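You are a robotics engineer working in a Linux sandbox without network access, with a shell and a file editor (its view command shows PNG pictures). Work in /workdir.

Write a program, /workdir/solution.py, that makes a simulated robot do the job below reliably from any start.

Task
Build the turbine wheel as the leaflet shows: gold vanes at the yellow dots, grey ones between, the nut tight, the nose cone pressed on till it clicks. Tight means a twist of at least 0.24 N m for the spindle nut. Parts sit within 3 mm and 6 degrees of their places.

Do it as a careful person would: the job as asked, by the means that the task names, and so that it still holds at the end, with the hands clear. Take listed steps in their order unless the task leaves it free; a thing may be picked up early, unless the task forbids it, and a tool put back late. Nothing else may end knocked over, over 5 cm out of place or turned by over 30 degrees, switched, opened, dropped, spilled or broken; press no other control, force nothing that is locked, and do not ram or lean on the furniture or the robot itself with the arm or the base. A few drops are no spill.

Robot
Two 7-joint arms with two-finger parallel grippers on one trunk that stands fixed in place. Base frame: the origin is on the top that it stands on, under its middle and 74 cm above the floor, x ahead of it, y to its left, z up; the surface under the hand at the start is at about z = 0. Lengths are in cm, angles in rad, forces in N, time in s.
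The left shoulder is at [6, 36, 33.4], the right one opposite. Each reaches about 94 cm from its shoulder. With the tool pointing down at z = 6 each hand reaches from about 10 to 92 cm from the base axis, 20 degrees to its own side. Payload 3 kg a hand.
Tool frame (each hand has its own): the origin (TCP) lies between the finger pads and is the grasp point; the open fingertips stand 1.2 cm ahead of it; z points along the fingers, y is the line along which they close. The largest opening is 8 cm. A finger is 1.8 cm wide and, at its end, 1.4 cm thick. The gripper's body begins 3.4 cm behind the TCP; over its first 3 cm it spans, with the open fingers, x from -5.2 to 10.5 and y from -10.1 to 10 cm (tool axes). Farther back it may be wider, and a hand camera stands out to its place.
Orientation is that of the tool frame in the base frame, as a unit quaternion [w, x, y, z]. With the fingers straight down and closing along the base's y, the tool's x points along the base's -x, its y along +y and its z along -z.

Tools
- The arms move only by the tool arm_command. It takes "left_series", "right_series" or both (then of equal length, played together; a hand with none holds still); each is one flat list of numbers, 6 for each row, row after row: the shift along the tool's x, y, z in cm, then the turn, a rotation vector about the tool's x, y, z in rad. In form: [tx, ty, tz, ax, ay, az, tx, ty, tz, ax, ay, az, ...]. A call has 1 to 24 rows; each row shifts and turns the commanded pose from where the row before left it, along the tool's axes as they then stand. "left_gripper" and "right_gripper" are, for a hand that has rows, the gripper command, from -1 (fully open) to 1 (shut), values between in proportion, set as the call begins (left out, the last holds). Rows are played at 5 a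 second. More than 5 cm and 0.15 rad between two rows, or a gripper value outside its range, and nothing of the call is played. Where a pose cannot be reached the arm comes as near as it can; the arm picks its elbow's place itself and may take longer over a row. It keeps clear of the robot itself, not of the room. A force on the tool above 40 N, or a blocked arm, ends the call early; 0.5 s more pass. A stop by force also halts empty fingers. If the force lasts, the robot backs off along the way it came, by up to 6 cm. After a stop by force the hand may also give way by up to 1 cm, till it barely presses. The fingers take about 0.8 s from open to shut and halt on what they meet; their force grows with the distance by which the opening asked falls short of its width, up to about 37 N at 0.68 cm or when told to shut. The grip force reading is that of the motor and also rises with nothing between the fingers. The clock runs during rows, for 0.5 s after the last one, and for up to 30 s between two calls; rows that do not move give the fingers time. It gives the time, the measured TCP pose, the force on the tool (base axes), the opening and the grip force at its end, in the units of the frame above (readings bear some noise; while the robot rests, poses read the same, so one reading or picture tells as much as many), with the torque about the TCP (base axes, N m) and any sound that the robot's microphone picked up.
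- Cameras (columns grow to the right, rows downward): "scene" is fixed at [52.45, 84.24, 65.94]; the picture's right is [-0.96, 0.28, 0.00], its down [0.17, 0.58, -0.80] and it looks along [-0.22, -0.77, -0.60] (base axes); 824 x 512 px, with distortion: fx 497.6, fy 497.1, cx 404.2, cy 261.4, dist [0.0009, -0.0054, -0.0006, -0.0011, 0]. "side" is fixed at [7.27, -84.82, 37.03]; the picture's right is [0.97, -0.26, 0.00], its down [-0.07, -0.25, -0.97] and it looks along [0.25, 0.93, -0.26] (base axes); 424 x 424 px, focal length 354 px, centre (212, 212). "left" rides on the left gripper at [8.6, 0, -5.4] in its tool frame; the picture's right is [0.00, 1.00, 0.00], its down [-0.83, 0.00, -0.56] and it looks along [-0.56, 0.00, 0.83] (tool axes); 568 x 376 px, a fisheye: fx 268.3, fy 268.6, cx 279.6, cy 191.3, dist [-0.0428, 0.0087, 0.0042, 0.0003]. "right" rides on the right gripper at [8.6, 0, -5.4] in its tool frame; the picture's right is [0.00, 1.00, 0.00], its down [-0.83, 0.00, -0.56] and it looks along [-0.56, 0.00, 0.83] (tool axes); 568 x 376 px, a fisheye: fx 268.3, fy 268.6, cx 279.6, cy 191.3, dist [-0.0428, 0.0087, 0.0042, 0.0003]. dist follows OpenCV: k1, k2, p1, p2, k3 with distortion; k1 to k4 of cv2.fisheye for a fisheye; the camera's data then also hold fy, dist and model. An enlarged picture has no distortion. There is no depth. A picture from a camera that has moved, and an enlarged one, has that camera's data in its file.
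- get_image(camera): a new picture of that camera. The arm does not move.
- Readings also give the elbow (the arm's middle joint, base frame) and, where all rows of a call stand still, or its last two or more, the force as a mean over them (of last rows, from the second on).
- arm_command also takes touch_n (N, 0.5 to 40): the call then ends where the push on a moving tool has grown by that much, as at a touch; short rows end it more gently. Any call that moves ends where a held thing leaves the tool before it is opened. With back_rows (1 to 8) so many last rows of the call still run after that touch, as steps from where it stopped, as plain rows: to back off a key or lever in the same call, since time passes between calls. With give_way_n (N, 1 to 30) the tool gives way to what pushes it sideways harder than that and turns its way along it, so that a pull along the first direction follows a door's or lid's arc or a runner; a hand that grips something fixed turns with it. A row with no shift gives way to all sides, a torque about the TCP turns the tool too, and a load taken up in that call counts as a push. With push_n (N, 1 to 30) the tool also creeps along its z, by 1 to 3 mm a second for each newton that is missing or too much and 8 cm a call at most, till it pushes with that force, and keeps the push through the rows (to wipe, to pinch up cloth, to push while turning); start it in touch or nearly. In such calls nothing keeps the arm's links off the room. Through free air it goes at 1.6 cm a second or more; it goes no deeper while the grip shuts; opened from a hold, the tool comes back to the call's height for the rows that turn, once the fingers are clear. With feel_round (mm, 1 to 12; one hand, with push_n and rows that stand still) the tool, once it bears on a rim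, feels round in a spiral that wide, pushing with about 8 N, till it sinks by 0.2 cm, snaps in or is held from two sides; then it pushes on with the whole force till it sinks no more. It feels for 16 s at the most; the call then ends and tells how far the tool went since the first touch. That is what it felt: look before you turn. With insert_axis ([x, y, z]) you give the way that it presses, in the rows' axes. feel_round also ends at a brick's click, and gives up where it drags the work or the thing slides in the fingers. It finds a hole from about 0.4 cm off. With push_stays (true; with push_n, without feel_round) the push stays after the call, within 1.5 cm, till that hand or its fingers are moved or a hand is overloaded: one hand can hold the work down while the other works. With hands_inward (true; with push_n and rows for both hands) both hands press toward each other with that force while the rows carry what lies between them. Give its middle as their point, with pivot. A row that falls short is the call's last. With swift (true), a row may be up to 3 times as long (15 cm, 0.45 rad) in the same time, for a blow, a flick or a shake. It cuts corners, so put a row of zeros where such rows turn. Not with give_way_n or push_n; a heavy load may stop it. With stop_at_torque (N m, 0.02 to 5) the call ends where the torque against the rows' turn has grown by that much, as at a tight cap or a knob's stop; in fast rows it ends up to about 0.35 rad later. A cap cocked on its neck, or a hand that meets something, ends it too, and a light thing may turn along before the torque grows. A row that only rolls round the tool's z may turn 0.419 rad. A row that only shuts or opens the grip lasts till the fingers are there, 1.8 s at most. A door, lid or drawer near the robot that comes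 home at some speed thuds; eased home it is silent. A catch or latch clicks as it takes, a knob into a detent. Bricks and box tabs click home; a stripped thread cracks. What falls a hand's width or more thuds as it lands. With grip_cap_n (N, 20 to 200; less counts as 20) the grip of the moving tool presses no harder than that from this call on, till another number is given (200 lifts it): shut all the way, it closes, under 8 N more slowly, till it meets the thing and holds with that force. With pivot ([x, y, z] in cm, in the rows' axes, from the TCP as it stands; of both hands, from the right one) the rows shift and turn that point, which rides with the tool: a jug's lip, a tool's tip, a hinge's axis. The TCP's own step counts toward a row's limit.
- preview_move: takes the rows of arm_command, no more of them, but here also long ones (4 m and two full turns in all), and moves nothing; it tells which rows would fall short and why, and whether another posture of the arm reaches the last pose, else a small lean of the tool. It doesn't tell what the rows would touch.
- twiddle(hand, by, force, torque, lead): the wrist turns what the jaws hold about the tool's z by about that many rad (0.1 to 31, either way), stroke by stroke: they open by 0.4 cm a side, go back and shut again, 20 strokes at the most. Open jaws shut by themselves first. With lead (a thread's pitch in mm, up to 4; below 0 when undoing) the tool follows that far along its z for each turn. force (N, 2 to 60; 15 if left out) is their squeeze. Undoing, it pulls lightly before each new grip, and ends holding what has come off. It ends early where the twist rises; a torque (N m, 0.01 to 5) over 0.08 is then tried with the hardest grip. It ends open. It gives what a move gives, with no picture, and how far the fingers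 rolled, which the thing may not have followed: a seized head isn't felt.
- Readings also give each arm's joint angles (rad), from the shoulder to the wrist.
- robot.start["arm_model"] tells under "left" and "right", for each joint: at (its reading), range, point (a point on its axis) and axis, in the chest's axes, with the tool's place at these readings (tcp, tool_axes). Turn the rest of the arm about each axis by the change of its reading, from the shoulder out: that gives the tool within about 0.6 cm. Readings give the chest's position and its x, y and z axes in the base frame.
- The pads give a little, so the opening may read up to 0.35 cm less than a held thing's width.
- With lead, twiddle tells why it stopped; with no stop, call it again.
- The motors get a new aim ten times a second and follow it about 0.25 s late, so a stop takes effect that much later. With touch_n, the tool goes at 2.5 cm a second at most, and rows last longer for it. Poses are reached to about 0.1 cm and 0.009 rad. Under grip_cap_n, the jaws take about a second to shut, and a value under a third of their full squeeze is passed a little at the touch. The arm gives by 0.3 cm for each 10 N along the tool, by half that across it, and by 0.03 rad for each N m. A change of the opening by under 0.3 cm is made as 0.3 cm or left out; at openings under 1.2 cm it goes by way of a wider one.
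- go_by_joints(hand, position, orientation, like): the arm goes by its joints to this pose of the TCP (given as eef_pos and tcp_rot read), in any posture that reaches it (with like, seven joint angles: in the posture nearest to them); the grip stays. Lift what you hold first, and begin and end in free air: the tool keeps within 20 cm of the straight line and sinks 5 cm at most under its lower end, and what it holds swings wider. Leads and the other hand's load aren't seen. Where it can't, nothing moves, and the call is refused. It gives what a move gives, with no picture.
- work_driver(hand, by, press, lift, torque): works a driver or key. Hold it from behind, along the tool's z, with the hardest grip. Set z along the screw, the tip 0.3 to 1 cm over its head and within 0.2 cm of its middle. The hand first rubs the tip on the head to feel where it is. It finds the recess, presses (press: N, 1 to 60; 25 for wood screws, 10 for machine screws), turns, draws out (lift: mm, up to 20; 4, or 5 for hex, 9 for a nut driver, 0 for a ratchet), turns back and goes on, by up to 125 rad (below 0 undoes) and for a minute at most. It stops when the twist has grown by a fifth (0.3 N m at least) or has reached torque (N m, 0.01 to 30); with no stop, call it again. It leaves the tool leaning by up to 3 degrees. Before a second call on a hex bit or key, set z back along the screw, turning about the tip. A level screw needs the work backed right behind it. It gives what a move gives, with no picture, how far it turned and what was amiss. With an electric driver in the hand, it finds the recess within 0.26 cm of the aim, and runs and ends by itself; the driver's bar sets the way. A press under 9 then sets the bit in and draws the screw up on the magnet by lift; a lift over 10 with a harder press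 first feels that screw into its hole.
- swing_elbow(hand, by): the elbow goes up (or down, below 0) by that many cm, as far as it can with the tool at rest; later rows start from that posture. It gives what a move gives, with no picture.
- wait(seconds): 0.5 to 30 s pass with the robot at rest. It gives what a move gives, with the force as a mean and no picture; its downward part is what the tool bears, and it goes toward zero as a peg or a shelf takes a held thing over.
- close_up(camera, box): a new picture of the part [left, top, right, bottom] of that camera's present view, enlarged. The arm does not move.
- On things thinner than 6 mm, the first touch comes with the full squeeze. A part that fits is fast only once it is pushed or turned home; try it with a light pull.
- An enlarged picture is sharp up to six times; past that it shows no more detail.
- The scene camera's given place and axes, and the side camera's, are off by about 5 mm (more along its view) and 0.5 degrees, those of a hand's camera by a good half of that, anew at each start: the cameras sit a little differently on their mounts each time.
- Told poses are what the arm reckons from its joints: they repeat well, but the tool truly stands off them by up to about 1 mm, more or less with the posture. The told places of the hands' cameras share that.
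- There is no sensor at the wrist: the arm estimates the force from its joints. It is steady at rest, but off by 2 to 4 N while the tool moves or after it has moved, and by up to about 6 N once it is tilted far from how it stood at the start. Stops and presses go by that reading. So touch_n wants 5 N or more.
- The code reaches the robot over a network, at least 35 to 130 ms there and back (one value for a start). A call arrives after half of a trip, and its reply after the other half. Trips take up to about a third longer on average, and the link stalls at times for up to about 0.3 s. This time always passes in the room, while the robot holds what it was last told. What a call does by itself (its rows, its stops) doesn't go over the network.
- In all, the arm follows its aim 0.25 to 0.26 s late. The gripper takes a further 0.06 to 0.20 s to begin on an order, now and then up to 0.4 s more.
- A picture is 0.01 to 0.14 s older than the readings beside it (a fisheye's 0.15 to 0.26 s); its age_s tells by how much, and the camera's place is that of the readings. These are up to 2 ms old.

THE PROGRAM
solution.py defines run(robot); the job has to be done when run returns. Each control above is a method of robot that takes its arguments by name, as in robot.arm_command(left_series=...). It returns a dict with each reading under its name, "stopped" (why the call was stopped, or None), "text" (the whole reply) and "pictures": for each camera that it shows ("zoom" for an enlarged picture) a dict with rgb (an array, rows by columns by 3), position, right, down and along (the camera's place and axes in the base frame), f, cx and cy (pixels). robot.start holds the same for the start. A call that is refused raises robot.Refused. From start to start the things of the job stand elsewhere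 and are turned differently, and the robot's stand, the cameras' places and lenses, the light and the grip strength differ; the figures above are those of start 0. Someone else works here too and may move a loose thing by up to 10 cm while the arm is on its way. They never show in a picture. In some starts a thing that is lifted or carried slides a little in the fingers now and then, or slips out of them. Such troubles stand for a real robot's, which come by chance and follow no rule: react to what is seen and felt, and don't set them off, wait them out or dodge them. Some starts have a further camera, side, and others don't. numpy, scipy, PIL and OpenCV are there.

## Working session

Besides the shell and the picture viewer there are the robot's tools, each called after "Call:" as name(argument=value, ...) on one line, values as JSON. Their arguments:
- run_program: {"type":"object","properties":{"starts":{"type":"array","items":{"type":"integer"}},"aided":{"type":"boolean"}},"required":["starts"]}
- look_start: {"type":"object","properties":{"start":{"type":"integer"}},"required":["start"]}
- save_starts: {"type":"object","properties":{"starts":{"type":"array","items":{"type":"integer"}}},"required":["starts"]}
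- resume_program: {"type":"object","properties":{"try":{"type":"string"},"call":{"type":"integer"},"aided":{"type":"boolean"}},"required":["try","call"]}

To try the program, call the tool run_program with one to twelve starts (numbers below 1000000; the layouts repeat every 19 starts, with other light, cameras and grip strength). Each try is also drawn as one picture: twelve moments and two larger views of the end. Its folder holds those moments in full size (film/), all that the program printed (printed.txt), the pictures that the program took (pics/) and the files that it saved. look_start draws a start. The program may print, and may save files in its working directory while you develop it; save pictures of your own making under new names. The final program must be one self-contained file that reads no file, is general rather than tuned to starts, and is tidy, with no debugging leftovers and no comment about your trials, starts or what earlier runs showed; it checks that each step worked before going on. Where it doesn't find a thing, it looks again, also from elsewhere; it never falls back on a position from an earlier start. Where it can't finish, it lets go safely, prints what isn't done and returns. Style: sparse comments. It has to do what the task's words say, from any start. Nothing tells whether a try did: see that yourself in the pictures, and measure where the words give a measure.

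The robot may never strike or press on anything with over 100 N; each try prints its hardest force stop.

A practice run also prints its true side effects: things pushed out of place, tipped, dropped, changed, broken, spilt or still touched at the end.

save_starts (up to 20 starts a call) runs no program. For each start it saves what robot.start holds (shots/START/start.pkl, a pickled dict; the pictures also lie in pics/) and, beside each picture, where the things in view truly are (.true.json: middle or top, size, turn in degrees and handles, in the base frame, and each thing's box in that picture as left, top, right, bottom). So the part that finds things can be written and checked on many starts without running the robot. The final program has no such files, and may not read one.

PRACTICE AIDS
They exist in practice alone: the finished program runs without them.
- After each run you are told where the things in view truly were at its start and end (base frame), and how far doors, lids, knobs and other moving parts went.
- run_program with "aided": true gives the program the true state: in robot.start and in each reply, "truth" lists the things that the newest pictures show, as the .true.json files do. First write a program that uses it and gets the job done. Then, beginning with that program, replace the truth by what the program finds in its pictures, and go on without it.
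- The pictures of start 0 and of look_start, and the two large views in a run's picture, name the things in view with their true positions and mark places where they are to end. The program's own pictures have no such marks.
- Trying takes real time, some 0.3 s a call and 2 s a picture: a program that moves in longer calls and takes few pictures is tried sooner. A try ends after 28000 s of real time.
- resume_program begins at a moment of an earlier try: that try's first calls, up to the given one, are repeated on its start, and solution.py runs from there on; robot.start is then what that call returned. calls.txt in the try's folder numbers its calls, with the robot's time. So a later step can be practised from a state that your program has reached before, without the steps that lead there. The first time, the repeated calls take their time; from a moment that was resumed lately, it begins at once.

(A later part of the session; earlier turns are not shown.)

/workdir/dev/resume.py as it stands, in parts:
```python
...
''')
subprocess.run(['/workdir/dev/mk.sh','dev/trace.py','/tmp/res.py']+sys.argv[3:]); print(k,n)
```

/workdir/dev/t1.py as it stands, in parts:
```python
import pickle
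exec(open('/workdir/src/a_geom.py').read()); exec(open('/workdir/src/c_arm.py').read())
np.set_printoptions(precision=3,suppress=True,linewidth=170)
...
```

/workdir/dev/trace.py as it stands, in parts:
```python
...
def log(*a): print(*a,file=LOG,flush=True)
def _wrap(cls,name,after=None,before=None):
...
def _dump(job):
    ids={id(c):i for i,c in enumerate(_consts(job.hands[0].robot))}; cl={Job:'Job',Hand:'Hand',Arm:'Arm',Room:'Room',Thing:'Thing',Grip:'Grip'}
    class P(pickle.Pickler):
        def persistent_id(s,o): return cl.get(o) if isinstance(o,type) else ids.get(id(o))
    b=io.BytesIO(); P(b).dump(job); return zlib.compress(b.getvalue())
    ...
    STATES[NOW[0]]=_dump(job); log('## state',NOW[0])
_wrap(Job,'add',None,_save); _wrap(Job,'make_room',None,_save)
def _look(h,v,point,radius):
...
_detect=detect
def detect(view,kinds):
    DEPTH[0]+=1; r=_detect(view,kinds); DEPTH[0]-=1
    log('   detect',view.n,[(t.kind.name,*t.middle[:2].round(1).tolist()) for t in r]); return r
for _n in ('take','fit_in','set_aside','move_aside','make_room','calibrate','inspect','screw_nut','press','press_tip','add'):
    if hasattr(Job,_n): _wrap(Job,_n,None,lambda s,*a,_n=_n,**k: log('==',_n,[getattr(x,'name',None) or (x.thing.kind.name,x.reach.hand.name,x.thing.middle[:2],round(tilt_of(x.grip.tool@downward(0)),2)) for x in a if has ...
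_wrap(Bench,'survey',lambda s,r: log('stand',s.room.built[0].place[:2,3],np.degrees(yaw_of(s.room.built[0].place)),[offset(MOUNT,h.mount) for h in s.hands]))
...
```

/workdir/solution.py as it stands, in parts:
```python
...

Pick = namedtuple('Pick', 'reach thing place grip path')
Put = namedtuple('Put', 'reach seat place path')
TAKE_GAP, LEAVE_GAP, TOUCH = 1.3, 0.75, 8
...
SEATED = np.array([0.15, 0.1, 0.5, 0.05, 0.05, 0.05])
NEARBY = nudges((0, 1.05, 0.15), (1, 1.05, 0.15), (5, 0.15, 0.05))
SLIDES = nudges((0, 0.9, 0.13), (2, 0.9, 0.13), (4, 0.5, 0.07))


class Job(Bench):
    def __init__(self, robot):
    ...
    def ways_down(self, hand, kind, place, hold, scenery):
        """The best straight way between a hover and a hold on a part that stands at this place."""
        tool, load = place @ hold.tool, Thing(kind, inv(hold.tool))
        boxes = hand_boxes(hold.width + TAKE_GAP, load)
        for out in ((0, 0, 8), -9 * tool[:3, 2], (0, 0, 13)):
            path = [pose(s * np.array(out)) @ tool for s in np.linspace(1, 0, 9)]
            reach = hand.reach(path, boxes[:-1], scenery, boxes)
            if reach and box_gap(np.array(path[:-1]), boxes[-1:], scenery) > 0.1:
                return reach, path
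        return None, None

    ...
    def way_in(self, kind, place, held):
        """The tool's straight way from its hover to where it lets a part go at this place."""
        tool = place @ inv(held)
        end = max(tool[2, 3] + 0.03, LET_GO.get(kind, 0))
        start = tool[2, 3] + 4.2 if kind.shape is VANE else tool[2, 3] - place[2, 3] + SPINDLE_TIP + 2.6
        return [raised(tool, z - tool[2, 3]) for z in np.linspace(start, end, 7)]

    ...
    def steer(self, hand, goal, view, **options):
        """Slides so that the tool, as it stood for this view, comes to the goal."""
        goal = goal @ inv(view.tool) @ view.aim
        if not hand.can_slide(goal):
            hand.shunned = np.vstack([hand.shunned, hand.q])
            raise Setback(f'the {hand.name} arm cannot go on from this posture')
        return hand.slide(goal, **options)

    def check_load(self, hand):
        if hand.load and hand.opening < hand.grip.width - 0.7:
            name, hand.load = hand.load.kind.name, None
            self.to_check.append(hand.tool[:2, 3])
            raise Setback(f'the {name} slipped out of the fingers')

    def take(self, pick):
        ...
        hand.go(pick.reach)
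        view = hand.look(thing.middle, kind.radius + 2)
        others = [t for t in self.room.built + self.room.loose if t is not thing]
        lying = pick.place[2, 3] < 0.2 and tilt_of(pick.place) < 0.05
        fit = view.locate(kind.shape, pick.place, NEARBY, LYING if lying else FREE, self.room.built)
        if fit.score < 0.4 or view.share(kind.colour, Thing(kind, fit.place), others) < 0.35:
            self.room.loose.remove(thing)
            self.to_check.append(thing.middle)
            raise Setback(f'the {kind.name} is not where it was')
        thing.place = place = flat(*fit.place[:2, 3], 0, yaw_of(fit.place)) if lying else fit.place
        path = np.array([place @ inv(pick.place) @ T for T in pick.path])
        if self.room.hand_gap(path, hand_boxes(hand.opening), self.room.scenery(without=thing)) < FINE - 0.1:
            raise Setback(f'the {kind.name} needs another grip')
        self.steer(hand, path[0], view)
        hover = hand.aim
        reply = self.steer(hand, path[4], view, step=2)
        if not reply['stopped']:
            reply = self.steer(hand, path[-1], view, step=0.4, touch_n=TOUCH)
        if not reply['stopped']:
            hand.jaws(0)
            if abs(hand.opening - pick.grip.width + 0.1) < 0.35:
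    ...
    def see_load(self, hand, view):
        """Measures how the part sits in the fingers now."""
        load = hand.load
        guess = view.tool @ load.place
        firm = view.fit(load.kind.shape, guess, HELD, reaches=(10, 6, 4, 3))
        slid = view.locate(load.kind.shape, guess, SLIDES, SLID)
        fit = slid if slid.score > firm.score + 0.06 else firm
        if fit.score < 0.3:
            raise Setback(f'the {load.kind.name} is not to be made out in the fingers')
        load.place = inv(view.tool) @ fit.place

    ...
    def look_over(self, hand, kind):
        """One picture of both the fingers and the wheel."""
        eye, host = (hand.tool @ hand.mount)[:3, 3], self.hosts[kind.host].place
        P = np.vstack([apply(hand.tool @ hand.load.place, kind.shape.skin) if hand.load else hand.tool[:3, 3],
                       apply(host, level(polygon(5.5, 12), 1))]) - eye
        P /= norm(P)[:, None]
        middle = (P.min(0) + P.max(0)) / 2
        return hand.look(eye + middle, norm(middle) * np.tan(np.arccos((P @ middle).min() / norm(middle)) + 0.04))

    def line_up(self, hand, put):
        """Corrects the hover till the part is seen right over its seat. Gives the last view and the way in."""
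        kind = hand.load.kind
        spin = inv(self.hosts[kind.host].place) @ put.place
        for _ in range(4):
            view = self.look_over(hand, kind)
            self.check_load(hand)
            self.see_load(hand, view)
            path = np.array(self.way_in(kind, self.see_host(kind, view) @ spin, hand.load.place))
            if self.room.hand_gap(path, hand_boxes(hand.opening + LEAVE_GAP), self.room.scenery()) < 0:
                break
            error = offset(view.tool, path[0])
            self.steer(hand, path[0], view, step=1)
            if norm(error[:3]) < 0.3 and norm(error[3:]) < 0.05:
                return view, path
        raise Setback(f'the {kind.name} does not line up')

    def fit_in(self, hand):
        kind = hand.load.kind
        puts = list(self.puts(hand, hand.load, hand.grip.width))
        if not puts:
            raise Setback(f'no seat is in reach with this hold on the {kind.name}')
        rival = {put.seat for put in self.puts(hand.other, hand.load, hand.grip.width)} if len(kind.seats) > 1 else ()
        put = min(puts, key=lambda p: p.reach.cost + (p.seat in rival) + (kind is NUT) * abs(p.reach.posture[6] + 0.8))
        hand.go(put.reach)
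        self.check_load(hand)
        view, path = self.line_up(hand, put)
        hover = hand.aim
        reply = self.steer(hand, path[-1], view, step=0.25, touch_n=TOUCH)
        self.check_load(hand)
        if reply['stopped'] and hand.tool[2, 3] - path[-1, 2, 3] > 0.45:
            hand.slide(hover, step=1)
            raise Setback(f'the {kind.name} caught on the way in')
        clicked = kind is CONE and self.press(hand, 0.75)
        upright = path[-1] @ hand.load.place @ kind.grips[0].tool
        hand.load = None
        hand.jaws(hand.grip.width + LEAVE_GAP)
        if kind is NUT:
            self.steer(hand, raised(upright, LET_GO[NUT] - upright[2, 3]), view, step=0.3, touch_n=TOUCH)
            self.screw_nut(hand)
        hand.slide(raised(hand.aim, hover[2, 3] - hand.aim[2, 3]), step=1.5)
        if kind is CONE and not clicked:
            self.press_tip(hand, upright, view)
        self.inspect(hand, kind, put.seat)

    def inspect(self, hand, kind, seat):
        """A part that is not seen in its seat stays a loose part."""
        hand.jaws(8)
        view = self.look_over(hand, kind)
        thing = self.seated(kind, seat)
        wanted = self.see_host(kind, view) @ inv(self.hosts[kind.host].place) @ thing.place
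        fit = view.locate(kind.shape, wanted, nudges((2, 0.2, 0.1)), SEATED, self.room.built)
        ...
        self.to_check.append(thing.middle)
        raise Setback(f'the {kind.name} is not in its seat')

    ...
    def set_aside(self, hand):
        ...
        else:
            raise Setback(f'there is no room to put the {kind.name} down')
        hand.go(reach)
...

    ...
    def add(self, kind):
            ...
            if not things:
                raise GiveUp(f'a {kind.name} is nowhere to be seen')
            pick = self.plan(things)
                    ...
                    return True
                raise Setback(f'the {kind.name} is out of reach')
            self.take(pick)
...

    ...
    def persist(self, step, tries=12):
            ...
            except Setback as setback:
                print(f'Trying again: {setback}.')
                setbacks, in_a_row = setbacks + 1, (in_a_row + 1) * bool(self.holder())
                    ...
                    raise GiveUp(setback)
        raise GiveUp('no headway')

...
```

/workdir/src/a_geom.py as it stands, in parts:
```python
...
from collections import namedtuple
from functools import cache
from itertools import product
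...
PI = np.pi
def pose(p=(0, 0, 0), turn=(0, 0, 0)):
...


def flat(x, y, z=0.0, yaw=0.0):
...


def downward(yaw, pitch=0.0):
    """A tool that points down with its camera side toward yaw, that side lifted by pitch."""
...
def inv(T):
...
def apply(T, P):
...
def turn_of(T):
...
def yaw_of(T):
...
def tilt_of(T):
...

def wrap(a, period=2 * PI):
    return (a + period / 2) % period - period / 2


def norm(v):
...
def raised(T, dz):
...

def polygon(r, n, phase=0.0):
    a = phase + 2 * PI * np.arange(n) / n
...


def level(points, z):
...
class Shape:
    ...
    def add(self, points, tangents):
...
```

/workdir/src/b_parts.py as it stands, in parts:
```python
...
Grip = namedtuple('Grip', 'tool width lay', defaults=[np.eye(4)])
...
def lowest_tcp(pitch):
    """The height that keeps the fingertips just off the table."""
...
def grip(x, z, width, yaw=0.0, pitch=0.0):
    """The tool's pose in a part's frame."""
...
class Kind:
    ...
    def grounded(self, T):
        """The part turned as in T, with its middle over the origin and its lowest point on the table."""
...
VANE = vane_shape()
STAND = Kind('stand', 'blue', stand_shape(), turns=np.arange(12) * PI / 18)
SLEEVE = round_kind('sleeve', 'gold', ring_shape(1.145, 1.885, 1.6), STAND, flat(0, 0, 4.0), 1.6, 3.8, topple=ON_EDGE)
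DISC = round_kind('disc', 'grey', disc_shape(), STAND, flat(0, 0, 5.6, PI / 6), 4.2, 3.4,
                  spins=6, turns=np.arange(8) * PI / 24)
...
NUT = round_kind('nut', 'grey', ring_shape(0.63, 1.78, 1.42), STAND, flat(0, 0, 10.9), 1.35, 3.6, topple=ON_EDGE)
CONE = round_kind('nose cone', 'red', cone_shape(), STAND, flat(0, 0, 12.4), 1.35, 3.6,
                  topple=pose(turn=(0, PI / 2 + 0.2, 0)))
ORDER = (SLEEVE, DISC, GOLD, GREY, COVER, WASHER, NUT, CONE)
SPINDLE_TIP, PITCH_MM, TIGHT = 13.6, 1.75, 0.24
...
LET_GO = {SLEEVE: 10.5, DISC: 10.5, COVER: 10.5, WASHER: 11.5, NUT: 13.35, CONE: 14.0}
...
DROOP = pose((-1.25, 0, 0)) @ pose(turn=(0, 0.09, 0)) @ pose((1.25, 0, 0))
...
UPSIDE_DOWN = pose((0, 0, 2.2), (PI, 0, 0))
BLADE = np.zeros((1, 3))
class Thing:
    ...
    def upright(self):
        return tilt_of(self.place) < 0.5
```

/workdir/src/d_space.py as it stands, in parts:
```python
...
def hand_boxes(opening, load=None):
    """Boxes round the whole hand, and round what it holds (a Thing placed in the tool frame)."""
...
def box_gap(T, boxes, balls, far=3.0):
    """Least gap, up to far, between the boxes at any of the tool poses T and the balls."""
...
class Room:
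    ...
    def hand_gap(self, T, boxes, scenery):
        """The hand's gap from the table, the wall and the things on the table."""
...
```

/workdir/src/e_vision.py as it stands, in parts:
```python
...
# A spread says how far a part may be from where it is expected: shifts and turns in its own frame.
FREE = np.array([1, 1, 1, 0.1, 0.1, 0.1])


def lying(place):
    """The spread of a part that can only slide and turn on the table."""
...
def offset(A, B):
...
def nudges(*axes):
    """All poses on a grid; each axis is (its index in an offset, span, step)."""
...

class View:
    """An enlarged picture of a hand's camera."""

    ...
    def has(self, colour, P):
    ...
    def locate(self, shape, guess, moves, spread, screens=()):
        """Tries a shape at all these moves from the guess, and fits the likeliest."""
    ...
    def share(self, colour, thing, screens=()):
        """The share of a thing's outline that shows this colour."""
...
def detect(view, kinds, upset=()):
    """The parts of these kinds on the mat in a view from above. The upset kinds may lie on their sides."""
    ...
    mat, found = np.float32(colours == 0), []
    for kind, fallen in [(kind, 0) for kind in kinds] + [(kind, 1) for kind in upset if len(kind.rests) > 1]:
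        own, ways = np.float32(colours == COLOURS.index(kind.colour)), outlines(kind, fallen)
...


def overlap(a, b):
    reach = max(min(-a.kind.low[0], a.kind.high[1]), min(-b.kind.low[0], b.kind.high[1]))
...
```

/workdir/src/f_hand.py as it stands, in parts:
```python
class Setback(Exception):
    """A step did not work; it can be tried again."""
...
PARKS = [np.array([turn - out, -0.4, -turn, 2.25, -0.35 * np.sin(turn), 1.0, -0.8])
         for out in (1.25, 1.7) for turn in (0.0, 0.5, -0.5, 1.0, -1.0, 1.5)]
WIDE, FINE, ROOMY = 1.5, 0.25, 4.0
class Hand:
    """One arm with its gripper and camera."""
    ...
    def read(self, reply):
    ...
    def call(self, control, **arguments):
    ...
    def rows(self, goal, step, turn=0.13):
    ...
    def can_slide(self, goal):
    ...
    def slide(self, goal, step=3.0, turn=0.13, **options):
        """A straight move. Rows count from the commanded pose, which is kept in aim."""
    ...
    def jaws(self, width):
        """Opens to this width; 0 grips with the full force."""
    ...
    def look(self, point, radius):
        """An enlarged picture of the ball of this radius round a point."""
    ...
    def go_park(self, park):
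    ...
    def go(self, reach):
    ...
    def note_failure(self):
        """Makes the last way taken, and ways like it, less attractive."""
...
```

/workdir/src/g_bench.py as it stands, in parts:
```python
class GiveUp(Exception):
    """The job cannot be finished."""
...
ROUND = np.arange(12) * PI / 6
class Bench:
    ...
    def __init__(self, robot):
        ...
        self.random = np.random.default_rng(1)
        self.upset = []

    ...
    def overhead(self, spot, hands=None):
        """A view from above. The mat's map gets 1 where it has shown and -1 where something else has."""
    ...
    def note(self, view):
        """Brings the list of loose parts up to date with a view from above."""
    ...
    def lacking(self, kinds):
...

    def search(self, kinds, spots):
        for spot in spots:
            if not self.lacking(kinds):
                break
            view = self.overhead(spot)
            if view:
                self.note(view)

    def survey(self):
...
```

```bash
cd /workdir && cat > src/h_job.py <<'EOF'


Pick = namedtuple('Pick', 'reach thing place grip path')
Put = namedtuple('Put', 'reach seat place path')
Builder = namedtuple('Builder', 'effort hand grip')
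TAKE_GAP, LEAVE_GAP, TOUCH = 1.3, 0.75, 8
# How far a held part may have slid: the jaws leave it only one plane to move in.
HELD = np.array([0.15, 0.1, 0.1, 0.02, 0.04, 0.05])
SLID = np.array([1, 0.1, 1, 0.02, 0.5, 0.05])
PLACED = np.array([0.1, 0.1, 0.06, 0.003, 0.003, 0.01])
MOUNTED = np.array([0.1, 0.1, 0.06, 0.01, 0.01, 0.06])
SEATED = np.array([0.15, 0.1, 0.5, 0.05, 0.05, 0.05])
SLIDES = nudges((0, 0.9, 0.13), (2, 0.9, 0.13), (4, 0.5, 0.07))


def cost_of(pick):
    return pick.reach.cost + 0.5 * lean_of(pick.path[-1])


class Job(Bench):
    def __init__(self, robot):
        super().__init__(robot)
        self.robot = robot
        self.hosts, self.taken, self.to_check = {}, set(), []

    def seat_place(self, kind, seat):
        return self.hosts[kind.host].place @ kind.seats[seat]

    def seated(self, kind, seat):
        return Thing(kind, self.seat_place(kind, seat) @ (DROOP if kind.shape is VANE else np.eye(4)))

    def free_seats(self, kind):
        return [seat for seat in range(len(kind.seats)) if (kind, seat) not in self.taken]

    def finished_wheel(self):
        things = [self.hosts[STAND]] + [self.seated(kind, seat) for kind in ORDER for seat in range(len(kind.seats))]
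        return np.vstack([self.room.leaflet] + [level(apply(t.place, t.kind.shape.skin), 0) for t in things])

    def holder(self):
        return next((hand for hand in self.hands if hand.load), None)

    def ways_down(self, hand, kind, place, hold, scenery):
        """The best straight way between a hover and a hold on a part that stands at this place."""
        tool, load = place @ hold.tool, Thing(kind, inv(hold.tool))
        boxes = hand_boxes(hold.width + TAKE_GAP, load)
        for out in ((0, 0, 8), -9 * tool[:3, 2], (0, 0, 13)):
            path = [pose(s * np.array(out)) @ tool for s in np.linspace(1, 0, 9)]
            reach = hand.reach(path, boxes[:-1], scenery, boxes)
            if reach and box_gap(np.array(path[:-1]), boxes[-1:], scenery) > 0.1:
                return reach, path
        return None, None

    def picks(self, thing, grips, hands, scenery=None):
        scenery = self.room.scenery(without=thing) if scenery is None else scenery
        for hold, hand, spin in product(grips, hands, thing.kind.spins if thing.upright else [np.eye(4)]):
            place = thing.place @ spin
            reach, path = self.ways_down(hand, thing.kind, place, hold, scenery)
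            if reach:
                yield Pick(reach, thing, place, hold, path)

    def way_in(self, kind, place, held):
        """The tool's straight way from its hover to where it lets a part go at this place."""
        tool = place @ inv(held)
        end = max(tool[2, 3] + 0.03, LET_GO.get(kind, 0))
        start = tool[2, 3] + 4.2 if kind.shape is VANE else tool[2, 3] - place[2, 3] + SPINDLE_TIP + 2.6
        return [at_height(tool, z) for z in np.linspace(start, end, 7)]

    def puts(self, hand, kind, hold):
        load, scenery = Thing(kind, inv(hold.tool)), self.room.scenery()
        boxes = hand_boxes(hold.width + LEAVE_GAP, load)
        for seat, spin in product(self.free_seats(kind), kind.spins):
            place = self.seat_place(kind, seat) @ spin
            path = self.way_in(kind, place, load.place)
            reach = hand.reach(path, boxes[:-1], scenery, boxes)
            if reach:
                yield Put(reach, seat, place, path)

    def builders(self, kind):
        """The hands and grips with which a part of this kind can be brought to a free seat, the best first."""
        efforts = [Builder(min((put.reach.cost for put in self.puts(hand, kind, hold)), default=np.inf)
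                           + 3 * lean_of(hold.tool), hand, hold) for hand, hold in product(self.hands, kind.grips)]
        return sorted((b for b in efforts if b.effort < np.inf), key=lambda b: b.effort)

    def best_shift(self, things):
        """The best pick that serves to move one of these parts, or to turn it toward the right way up."""
        picks = [pick for t in things
                 for pick in self.picks(t, t.kind.spare_grips if t.upright else t.tumbling_grips(), self.hands)]
        return min(picks, key=cost_of, default=None)

    def plan(self, kind):
        """The next pick. It builds a part in, unless it is much safer to move the part first."""
        things, builders = [t for t in self.room.loose if t.kind is kind], self.builders(kind)
        if not builders:
            raise Setback(f'the seat of the {kind.name} is out of reach')
        options = [(b.effort - builders[0].effort + pick.reach.cost, pick) for b, t in product(builders, things)
                   if t.upright for pick in self.picks(t, [b.grip], [b.hand])]
        ways = {t: len({pick.reach.hand for _, pick in options if pick.thing is t}) for t in things}
        cost, pick = min(options, key=lambda o: o[0] + 0.3 * ways[o[1].thing], default=(np.inf, None))
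        shift = self.best_shift([t for t in things if not ways[t]] or things) if cost > 3 else None
        if shift and cost_of(shift) + 2 < cost:
            return shift
        if not pick:
            self.to_check += [t.middle for t in things]
            raise Setback(f'the {kind.name} is out of reach')
        return pick

    def steer(self, hand, goal, view, **options):
        """Slides so that the tool, as it stood for this view, comes to the goal."""
        goal = goal @ inv(view.tool) @ view.aim
        if not hand.can_slide(goal):
            raise Setback(f'the {hand.name} arm cannot go on from this posture')
        return hand.slide(goal, **options)

    def lost(self, kind, near, what):
        """The setback of a part that has to be looked for anew, and may have fallen over."""
        self.upset.add(kind)
        self.to_check.append(near)
        return Setback(f'the {kind.name} {what}')

    def check_load(self, hand):
        if hand.load and hand.opening < hand.grip.width - 0.7:
            kind, hand.load = hand.load.kind, None
            raise self.lost(kind, hand.tool[:2, 3], 'slipped out of the fingers')

    def take(self, pick):
        hand, thing, kind = pick.reach.hand, pick.thing, pick.thing.kind
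        hand.jaws(pick.grip.width + TAKE_GAP)
        hand.go(pick.reach)
        view = hand.look(thing.middle, kind.radius + 2)
        place = recognise(view, Thing(kind, pick.place), self.room.built, kind in self.upset)
        others = [t for t in self.room.built + self.room.loose if t is not thing]
        if place is None or view.share(kind.colour, Thing(kind, place), others) < 0.35:
            self.room.loose.remove(thing)
            raise self.lost(kind, thing.middle, 'is not where it was')
        thing.place = place
        path = np.array([place @ inv(pick.place) @ T for T in pick.path])
        gap = self.room.hand_gap(path, hand_boxes(hand.opening), self.room.scenery(without=thing))
        if gap < FINE - 0.15 or norm(offset(pick.place, place)[3:]) > 0.4:
            raise Setback(f'the {kind.name} needs another grip')
        self.steer(hand, path[0], view)
        hover = hand.aim
        reply = self.steer(hand, path[4], view, step=2)
        if not reply['stopped']:
            reply = self.steer(hand, path[-1], view, step=0.4, touch_n=TOUCH)
        if not reply['stopped']:
            hand.jaws(0)
            if abs(hand.opening - pick.grip.width + 0.1) < 0.25:
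                held = inv(hand.tool) @ place
                held[1, 3] = inv(pick.grip.tool)[1, 3]
                hand.load, hand.grip = Thing(kind, held), pick.grip
                self.room.loose.remove(thing)
            else:
                hand.jaws(pick.grip.width + TAKE_GAP)
        hand.slide(hover, step=1.5)
        if not hand.load:
            raise self.lost(kind, thing.middle, 'was missed by the fingers')
        self.check_load(hand)

    def spare_spots(self, kind, scenery):
        """Places on bare mat, those first that both arms reach with ease."""
        stand = self.hosts[STAND].place[:3, 3]
        bare = cv2.distanceTransform(np.uint8(self.mat > 0), cv2.DIST_L2, 3)
        spots = self.cells[::3, ::3][bare[::3, ::3] > kind.radius + 2]
        free = cdist(spots, scenery[:, :3]).min(1) - kind.radius
        reach = cdist(spots[:, :2], [hand.arm.shoulder[:2] for hand in self.hands])
        awkward = (np.maximum(np.maximum(34 - reach, reach - 65), 0).sum(1) + np.maximum(22 - norm(spots), 0)
                   + 2 * np.maximum(5 - free, 0) + np.maximum(20 - norm(spots - stand), 0) + 0.1 * norm(spots - stand))
        usable = (free > 2.5) & (norm(spots - stand) > 12 + kind.radius)
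        return spots[usable][np.argsort(awkward[usable])]

    def way_aside(self, hand):
        """Where the held part can be stood so that it is easy to take with a grip to build with, and the way there."""
        kind, scenery = hand.load.kind, self.room.scenery()
        hold, later = Grip(inv(hand.load.place), hand.grip.width), np.vstack([scenery, self.finished_wheel()])
        rest = kind.grounded(hand.grip.lay)
        rest = raised(rest, max(0.05, lowest_tcp(lean_of(rest @ hold.tool)) - (rest @ hold.tool)[2, 3]))
        builders, best = self.builders(kind), (np.inf, None, None, None)
        builders = list({b.hand: b for b in builders[::-1]}.values())
        for i, spot in enumerate(self.spare_spots(kind, scenery)[:60]):
            for yaw in ROUND:
                place = flat(*spot, yaw) @ rest
                reach, path = self.ways_down(hand, kind, place, hold, scenery)
                if reach and reach.cost < best[0]:
                    thing = Thing(kind, flat(*spot, yaw_of(place)))
                    costs = [min((pick.reach.cost for pick in self.picks(thing, [b.grip], [b.hand], later)), default=8)
                             for b in builders]
                    best = min(best, (reach.cost + sum(costs) / max(len(costs), 1), thing, reach, path), key=lambda o: o[0])
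            if best[0] < 3 + 0.2 * i:
                break
        if best[0] == np.inf:
            raise Setback(f'there is no room to put the {kind.name} down')
        return best[1:]

    def set_aside(self, hand):
        thing, reach, path = self.way_aside(hand)
        hand.go(reach)
        self.check_load(hand)
        hand.slide(path[4], step=2)
        hand.slide(path[-1], step=0.3, touch_n=TOUCH)
        self.check_load(hand)
        if norm(hand.tool[:3, 3] - path[-1][:3, 3]) > 1:
            hand.slide(path[0], step=1.5)
            self.mat[norm(self.cells - thing.place[:3, 3]) < 3] = -1
            raise Setback(f'something is in the way of the {thing.kind.name}')
        hand.load = None
        hand.jaws(hand.grip.width + TAKE_GAP)
        self.room.loose.append(thing)
        self.to_check.append(thing.middle)
        hand.slide(path[0], step=1.5)

    def see_load(self, hand, view):
        """Measures how the part sits in the fingers now."""
        load = hand.load
        guess = view.tool @ load.place
        firm = view.fit(load.kind.shape, guess, HELD, reaches=(10, 6, 4, 3))
        slid = view.locate(load.kind.shape, guess, SLIDES, SLID)
        fit = slid if slid.score > firm.score + 0.06 else firm
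        if fit.score < 0.3:
            raise Setback(f'the {load.kind.name} is not to be made out in the fingers')
        load.place = inv(view.tool) @ fit.place

    def see_host(self, kind, view):
        host = self.hosts[kind.host]
        screens = [t for t in self.room.built if t is not host]
        if view.hand.load:
            screens.append(Thing(kind, view.tool @ view.hand.load.place))
        fit = view.fit(host.kind.shape, host.place, PLACED if host.kind is STAND else MOUNTED, screens)
        return fit.place if fit.score > 0.25 else host.place

    def look_over(self, hand, kind):
        """One picture of both the fingers and the wheel."""
        eye, host = (hand.tool @ hand.mount)[:3, 3], self.hosts[kind.host].place
        P = np.vstack([apply(hand.tool @ hand.load.place, kind.shape.skin) if hand.load else hand.tool[:3, 3],
                       apply(host, level(polygon(5.5, 12), 1))]) - eye
        P /= norm(P)[:, None]
        middle = (P.min(0) + P.max(0)) / 2
        return hand.look(eye + middle, norm(middle) * np.tan(np.arccos((P @ middle).min() / norm(middle)) + 0.04))

    def line_up(self, hand, put):
        """Corrects the hover till the part is seen right over its seat. Gives the last view and the way in."""
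        kind = hand.load.kind
        spin = inv(self.hosts[kind.host].place) @ put.place
        for _ in range(4):
            view = self.look_over(hand, kind)
            self.check_load(hand)
            self.see_load(hand, view)
            path = np.array(self.way_in(kind, self.see_host(kind, view) @ spin, hand.load.place))
            if self.room.hand_gap(path, hand_boxes(hand.opening + LEAVE_GAP), self.room.scenery()) < 0:
                break
            error = offset(view.tool, path[0])
            self.steer(hand, path[0], view, step=1)
            if norm(error[:3]) < 0.3 and norm(error[3:]) < 0.05:
                return view, path
        raise Setback(f'the {kind.name} does not line up')

    def choose_put(self, hand):
        """Seats that the other hand cannot reach go first. The nut needs room for the wrist to roll both ways."""
        kind = hand.load.kind
        puts = list(self.puts(hand, kind, hand.grip))
        if not puts:
            raise Setback(f'no seat is in reach with this hold on the {kind.name}')
        rival = {put.seat for put in self.puts(hand.other, kind, hand.grip)} if len(kind.seats) > 1 else ()
        return min(puts, key=lambda p: p.reach.cost + (p.seat in rival) + (kind is NUT) * abs(p.reach.posture[6] + 0.8))

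    def fit_in(self, hand):
        kind, put = hand.load.kind, self.choose_put(hand)
        hand.go(put.reach)
        self.check_load(hand)
        view, path = self.line_up(hand, put)
        hover, hand.heard = hand.aim, ''
        reply = self.steer(hand, path[-1], view, step=0.25, touch_n=TOUCH)
        self.check_load(hand)
        if reply['stopped'] and hand.tool[2, 3] - path[-1, 2, 3] > 0.45:
            hand.slide(hover, step=1)
            raise Setback(f'the {kind.name} caught on the way in')
        centred = path[-1] @ hand.load.place @ kind.grips[0].tool @ inv(view.tool) @ view.aim
        hand.load = None
        hand.jaws(hand.grip.width + LEAVE_GAP)
        tight = kind is not NUT or self.screw_nut(hand, centred)
        hand.slide(at_height(hand.aim, hover[2, 3]), step=1.5)
        clicked = kind is not CONE or self.press_cone(hand, centred)
        thing = self.inspect(hand, kind, put.seat)
        self.room.built.append(thing)
        if not tight or not clicked:
            raise GiveUp('the nose cone does not click' if tight else 'the nut does not come tight')
        self.taken.add((kind, put.seat))
        if kind is DISC:
            self.hosts[DISC] = thing

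    def screw_nut(self, hand, centred):
        """Runs the nut down, then turns it with the full grip till three strokes in a row meet the twist asked for."""
        hand.slide(at_height(centred, LET_GO[NUT]), step=0.3, touch_n=TOUCH)
        for _ in range(2):
            hand.call('twiddle', hand=hand.name, by=31, force=15, torque=TIGHT + 0.01, lead=PITCH_MM)
            hand.aim = hand.tool
        hand.jaws(hand.grip.width + LEAVE_GAP)
        middle, twists = at_height(centred, NUT.seats[0][2, 3] + 1.45), []
        hand.slide(middle, step=0.3)
        tight = False
        while not tight and len(twists) < 40:
            hand.slide(middle @ flat(0, 0, 0, -0.6), turn=0.4)
            hand.jaws(0)
            there = hand.opening > hand.grip.width - 0.7
            hand.slide(middle @ flat(0, 0, 0, 0.6 * there), turn=0.4)
            twist = hand.twist
            hand.jaws(hand.grip.width + LEAVE_GAP)
            if not there:
                break
            twists.append(twist - hand.twist)
            tight = len(twists) >= 3 and min(twists[-3:]) > TIGHT / 2 and np.mean(twists[-3:]) >= TIGHT
        hand.slide(middle, turn=0.4)
        return tight

    def press_cone(self, hand, centred):
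        """Presses on the cone's tip with the shut fingers, harder step by step, till it clicks."""
        tip = at_height(centred, CONE.seats[0][2, 3] + CONE.high[2] + 1.4)
        hand.slide(raised(tip, 2.5))
        hand.jaws(0)
        for push in (28, 32, 35):
            if 'snap' in hand.heard:
                break
            hand.slide(tip, step=0.2, touch_n=TOUCH)
            start, unloaded = hand.aim, hand.force[2]
            for depth in np.arange(0.15, 2.3, 0.15):
                reply = hand.slide(raised(start, -depth), step=0.1)
                if reply['stopped'] or 'snap' in hand.heard or hand.force[2] - unloaded > push:
                    break
            hand.slide(raised(tip, 2.5), step=1)
        return 'snap' in hand.heard

    def inspect(self, hand, kind, seat):
        """The part in its seat. One that is not seen there stays a loose part."""
        hand.jaws(8)
        view = self.look_over(hand, kind)
        thing = self.seated(kind, seat)
        wanted = self.see_host(kind, view) @ inv(self.hosts[kind.host].place) @ thing.place
        fit = view.locate(kind.shape, wanted, nudges((2, 0.2, 0.1)), SEATED, self.room.built)
        error = offset(wanted, fit.place)
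        if fit.score < 0.45 or view.share(kind.colour, Thing(kind, fit.place), self.room.built) < 0.5:
            fit = view.locate(kind.shape, raised(wanted, 3), nudges((2, 3, 0.1), (4, 0.2, 0.05)), FREE, self.room.built)
        elif norm(error[:3]) < 0.25 and norm(error[3:5]) < 0.09:
            return thing
        if fit.score > 0.45:
            self.room.loose.append(Thing(kind, fit.place))
        raise self.lost(kind, thing.middle, 'is not in its seat')

    def make_room(self):
        """Takes up one part that the growing wheel would put out of reach. False if there is none."""
        wheel, stand = self.finished_wheel(), self.hosts[STAND].place[:3, 3]
        for thing in self.room.loose:
            near = thing.kind not in (SLEEVE, DISC) and norm(thing.middle - stand) < 24
            if near and not (thing.upright and any(self.picks(thing, thing.kind.grips, self.hands, wheel))):
                shift = self.best_shift([thing])
                if shift:
                    self.take(shift)
                    return True
        return False

    def fetch(self, kind):
        """Takes up a part of this kind. False if all its seats are filled."""
        if not self.free_seats(kind):
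            return False
        if not any(t.kind is kind for t in self.room.loose):
            self.upset.add(kind)
            self.search([kind], self.spots())
        if not any(t.kind is kind for t in self.room.loose):
            raise Setback(f'a {kind.name} is nowhere to be seen')
        self.take(self.plan(kind))
        return True

    def persist(self, take_next, tries=15):
        """Takes parts up and disposes of them till there is none left. A hold that fails twice is given up."""
        setbacks = with_this_hold = 0
        for _ in range(80):
            try:
                hand = self.holder()
                if hand:
                    self.check_load(hand)
                    buildable = any(hand.grip is hold for hold in hand.load.kind.grips)
                    (self.fit_in if buildable and with_this_hold < 2 else self.set_aside)(hand)
                with_this_hold = 0
                while self.to_check:
                    self.look_again(self.to_check.pop())
                if not take_next():
                    return
            except (Setback, self.robot.Refused) as setback:
                print(f'Trying again: {setback}.')
                setbacks, with_this_hold = setbacks + 1, with_this_hold + 1
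                for hand in self.hands:
                    hand.note_failure()
                if setbacks > tries:
                    raise GiveUp(setback)
        raise GiveUp('no headway')

    def prepare(self):
        self.survey()
        self.hosts[STAND] = self.room.built[0]
        self.hosts[DISC] = self.seated(DISC, 0)

    def build(self):
        self.persist(self.make_room)
        for kind in ORDER:
            self.persist(lambda: self.fetch(kind))

    def let_go(self, hand):
        """Stands what a hand still holds on the mat, or else on whatever is right below it."""
        for _ in range(3):
            with suppress(Setback, self.robot.Refused):
                if hand.load:
                    self.set_aside(hand)
        if hand.load:
            start, hand.load = hand.aim, None
            hand.slide(at_height(start, 1.5), touch_n=TOUCH)
            hand.jaws(hand.grip.width + LEAVE_GAP)
            hand.slide(start)

    def withdraw(self):
        for hand in self.hands:
            self.let_go(hand)
        for hand, park in product(self.hands, PARKS):
            with suppress(Setback, self.robot.Refused):
                if hand.park is None:
                    hand.go_park(park)


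def run(robot):
    job = Job(robot)
    try:
        job.prepare()
        job.build()
        print('The turbine wheel is built.')
    except (GiveUp, Setback, robot.Refused) as reason:
        print(f'Not finished: {reason}. Not done:', ', '.join(kind.name for kind in ORDER if job.free_seats(kind)))
    job.withdraw()
EOF
python3 - <<'EOF'
import re
def sub(f,a,b):
    s=open(f).read(); assert a in s,(f,a); open(f,'w').write(s.replace(a,b,1))
sub('src/a_geom.py',"from functools import cache","from contextlib import suppress\nfrom functools import cache")
sub('src/a_geom.py',"def wrap(a,",'''def lean_of(tool):
    return PI - tilt_of(tool)


def wrap(a,''')
sub('src/a_geom.py',"def polygon(r,",'''def at_height(T, z):
    return raised(T, z - T[2, 3])


def polygon(r,''')
sub('src/b_parts.py','''        return tilt_of(self.place) < 0.5''','''        return tilt_of(self.place) < 0.5

    def tumbling_grips(self):
        """Holds on a fallen part by which a tilt of the hand turns it toward upright."""
        kind, up = self.kind, self.place[2, :3]
        axle = np.cross(up, (0, 0, 1)) if up[2] > -0.8 else np.array([1.0, 0, 0])
        width = np.ptp(kind.shape.skin @ axle) / norm(axle)
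        x, y, _ = self.place[:3, :3] @ axle
        point = apply(self.place, (0, 0, min(kind.middle[2], 1.1)))
        for turn, (before, after) in product((PI / 2, -PI / 2), ((-0.45, 0.9), (0.9, -0.45))):
            tool = pose((*point[:2], max(point[2], lowest_tcp(before)))) @ downward(np.arctan2(y, x) + turn, before)
            lay = downward(0, after) @ inv(tool) @ self.place
            if lay[2, 2] > up[2] + 0.5 and width < 6.5:
                yield Grip(inv(self.place) @ tool, width, pose(turn=turn_of(lay)))''')
sub('src/e_vision.py','''def overlap(a, b):''','''def recognise(view, thing, screens, upset):
    """The place of a loose part, seen from close by, or None. One that fits badly may have fallen over or lie askew."""
    kind = thing.kind

    def near(place):
        middle = pose(apply(place, kind.middle))
        return view.locate(kind.shape, place, inv(place) @ middle @ NEARBY @ inv(middle) @ place, lying(place), screens)

    fit = near(thing.place)
    if fit.score < 0.7:
        rivals = [fit] + [near(flat(*thing.middle[:2], 0, yaw_of(thing.place) + turn) @ rest)
                          for rest in kind.rests for turn in np.arange(12) * PI / 6]
        best = max(rivals, key=lambda f: f.score)
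        askew = view.locate(kind.shape, best.place, TILTS, ASKEW, screens)
        fit = max((fit, 0.3), (best, 0.15), (askew, 0), key=lambda o: o[0].score + o[1])[0]
    if fit.score < 0.4:
        return None
    if upset and kind.shape is VANE:
        own, flipped = (view.has('mat', apply(fit.place @ turn, BLADE)).mean() for turn in (np.eye(4), UPSIDE_DOWN))
        if own > flipped + 0.1:
            return fit.place @ UPSIDE_DOWN
    return fit.place


def overlap(a, b):''')
sub('src/e_vision.py','''class View:''','''NEARBY = nudges((0, 1.05, 0.15), (1, 1.05, 0.15), (5, 0.15, 0.05))
TILTS = nudges((0, 0.6, 0.2), (1, 0.6, 0.2), (2, 0.6, 0.6), (3, 0.3, 0.15), (4, 0.3, 0.15))


class View:''')
sub('src/e_vision.py','''FREE = np.array([1, 1, 1, 0.1, 0.1, 0.1])''','''FREE = np.array([1, 1, 1, 0.1, 0.1, 0.1])
ASKEW = np.array([1, 1, 1, 0.3, 0.3, 0.3])''')
sub('src/e_vision.py',"[(kind, 1) for kind in upset if len(kind.rests) > 1]","[(kind, 1) for kind in kinds if kind in upset and kind.rests[1:]]")
sub('src/g_bench.py',"self.upset = []","self.upset = set()")
sub('src/g_bench.py','''    def search(self, kinds, spots):
        for spot in spots:
            if not self.lacking(kinds):
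                break
            view = self.overhead(spot)
            if view:
                self.note(view)
''','''    def look_again(self, spot):
        view = self.overhead(spot)
        if view:
            self.note(view)

    def search(self, kinds, spots):
        for spot in spots:
            if self.lacking(kinds):
                self.look_again(spot)
''')
sub('dev/trace.py','''def detect(view,kinds):
    DEPTH[0]+=1; r=_detect(view,kinds); DEPTH[0]-=1
    log('   detect',view.n,[(t.kind.name,*t.middle[:2].round(1).tolist()) for t in r]); return r''','''def detect(view,kinds,upset=()):
    DEPTH[0]+=1; r=_detect(view,kinds,upset); DEPTH[0]-=1
    log('   detect',view.n,[(t.kind.name,*t.middle[:2].round(1).tolist())+(() if t.upright else ('FALLEN',)) for t in r]); return r
def _cs(h,goal):
    t=h.robot.preview_move(**h.rows(goal,2))['text']
    if 'every row is in reach' not in t: log('  PREVIEW',h.name,'q',h.q,'goal',goal[:3,3],t[:400])
    return 'every row is in reach' in t
Hand.can_slide=_cs
_wrap(Hand,'go',None,lambda h,r: log(f'  go {h.name} cost {r.cost:.2f} q',r.posture,'park',[i for i,p in enumerate(PARKS) if p is r.park]))''')
sub('dev/trace.py',"_wrap(Job,'add',None,_save)","_wrap(Job,'fetch',None,_save)")
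sub('dev/trace.py',"('take','fit_in','set_aside','move_aside','make_room','calibrate','inspect','screw_nut','press','press_tip','add')","('take','fit_in','set_aside','make_room','calibrate','inspect','screw_nut','press_cone','fetch','withdraw')")
sub('dev/trace.py',"round(tilt_of(x.grip.tool@downward(0)),2))","round(lean_of(x.path[-1]),2),round(x.grip.width,2))")
sub('dev/trace.py',"Grip:'Grip'}","Grip:'Grip',Reach:'Reach'}")
EOF
dev/mk.sh dev/trace.py; grep -n "twiddle\|twist" -A1 runs/027_start0/trace.txt | head -20; cat runs/027_start0/printed.txt | tail; python3 -c "
import pickle
d=pickle.load(open('shots/0/start.pkl','rb')); print(d.keys())"
```

```text
811:  t=963 l twiddle {'by': 31, 'force': 15, 'torque': 0.25, 'lead': 1.75} -> [37.5   0.04 12.75] F[-1.  -0.7  1.1] M0.05 o=5.47 g=0.0  
812:  t=1028 l twiddle {'by': 31, 'force': 15, 'torque': 0.25, 'lead': 1.75} -> [37.47  0.07 12.44] F[ 0.4 -1.4  0.5] M0.2 o=5.44 g=0.0  
813:  t=1094 l twiddle {'by': 31, 'force': 15, 'torque': 0.25, 'lead': 1.75} -> [37.56  0.05 12.76] F[0.6 0.5 0.5] M0.15 o=5.44 g=0.0  
814:  t=1124 l twiddle {'by': 31, 'force': 15, 'torque': 0.25, 'lead': 1.75} -> [37.56  0.03 12.91] F[-0.6  1.4  0. ] M0.09 o=5.44 g=0.2 STOP the twist at the wrist rose to the torque asked for 
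815-  t=1125 l arm_com {} -> [37.59  0.02 12.89] F[0.2 0.3 1. ] M-0.03 o=5.44 g=0.1  
Trying again: the fingers missed the sleeve.
twist 0.28 -0.03
twist 0.24 -0.02
twist 0.45 -0.14
twist 0.52 -0.01
twist 0.31 0.04
dict_keys(['stopped', 'text', 'time', 'left_eef_pos', 'left_tcp_rot', 'left_force', 'left_ft_torque', 'left_opening', 'left_finger_force', 'left_joint angles', 'left_elbow', 'right_eef_pos', 'right_tcp_rot', 'right_force', 'right_ft_torque', 'right_opening', 'right_finger_force', 'right_joint angles', 'right_elbow', 'chest position', 'chest axes', 'pictures', 'arm_model'])
```

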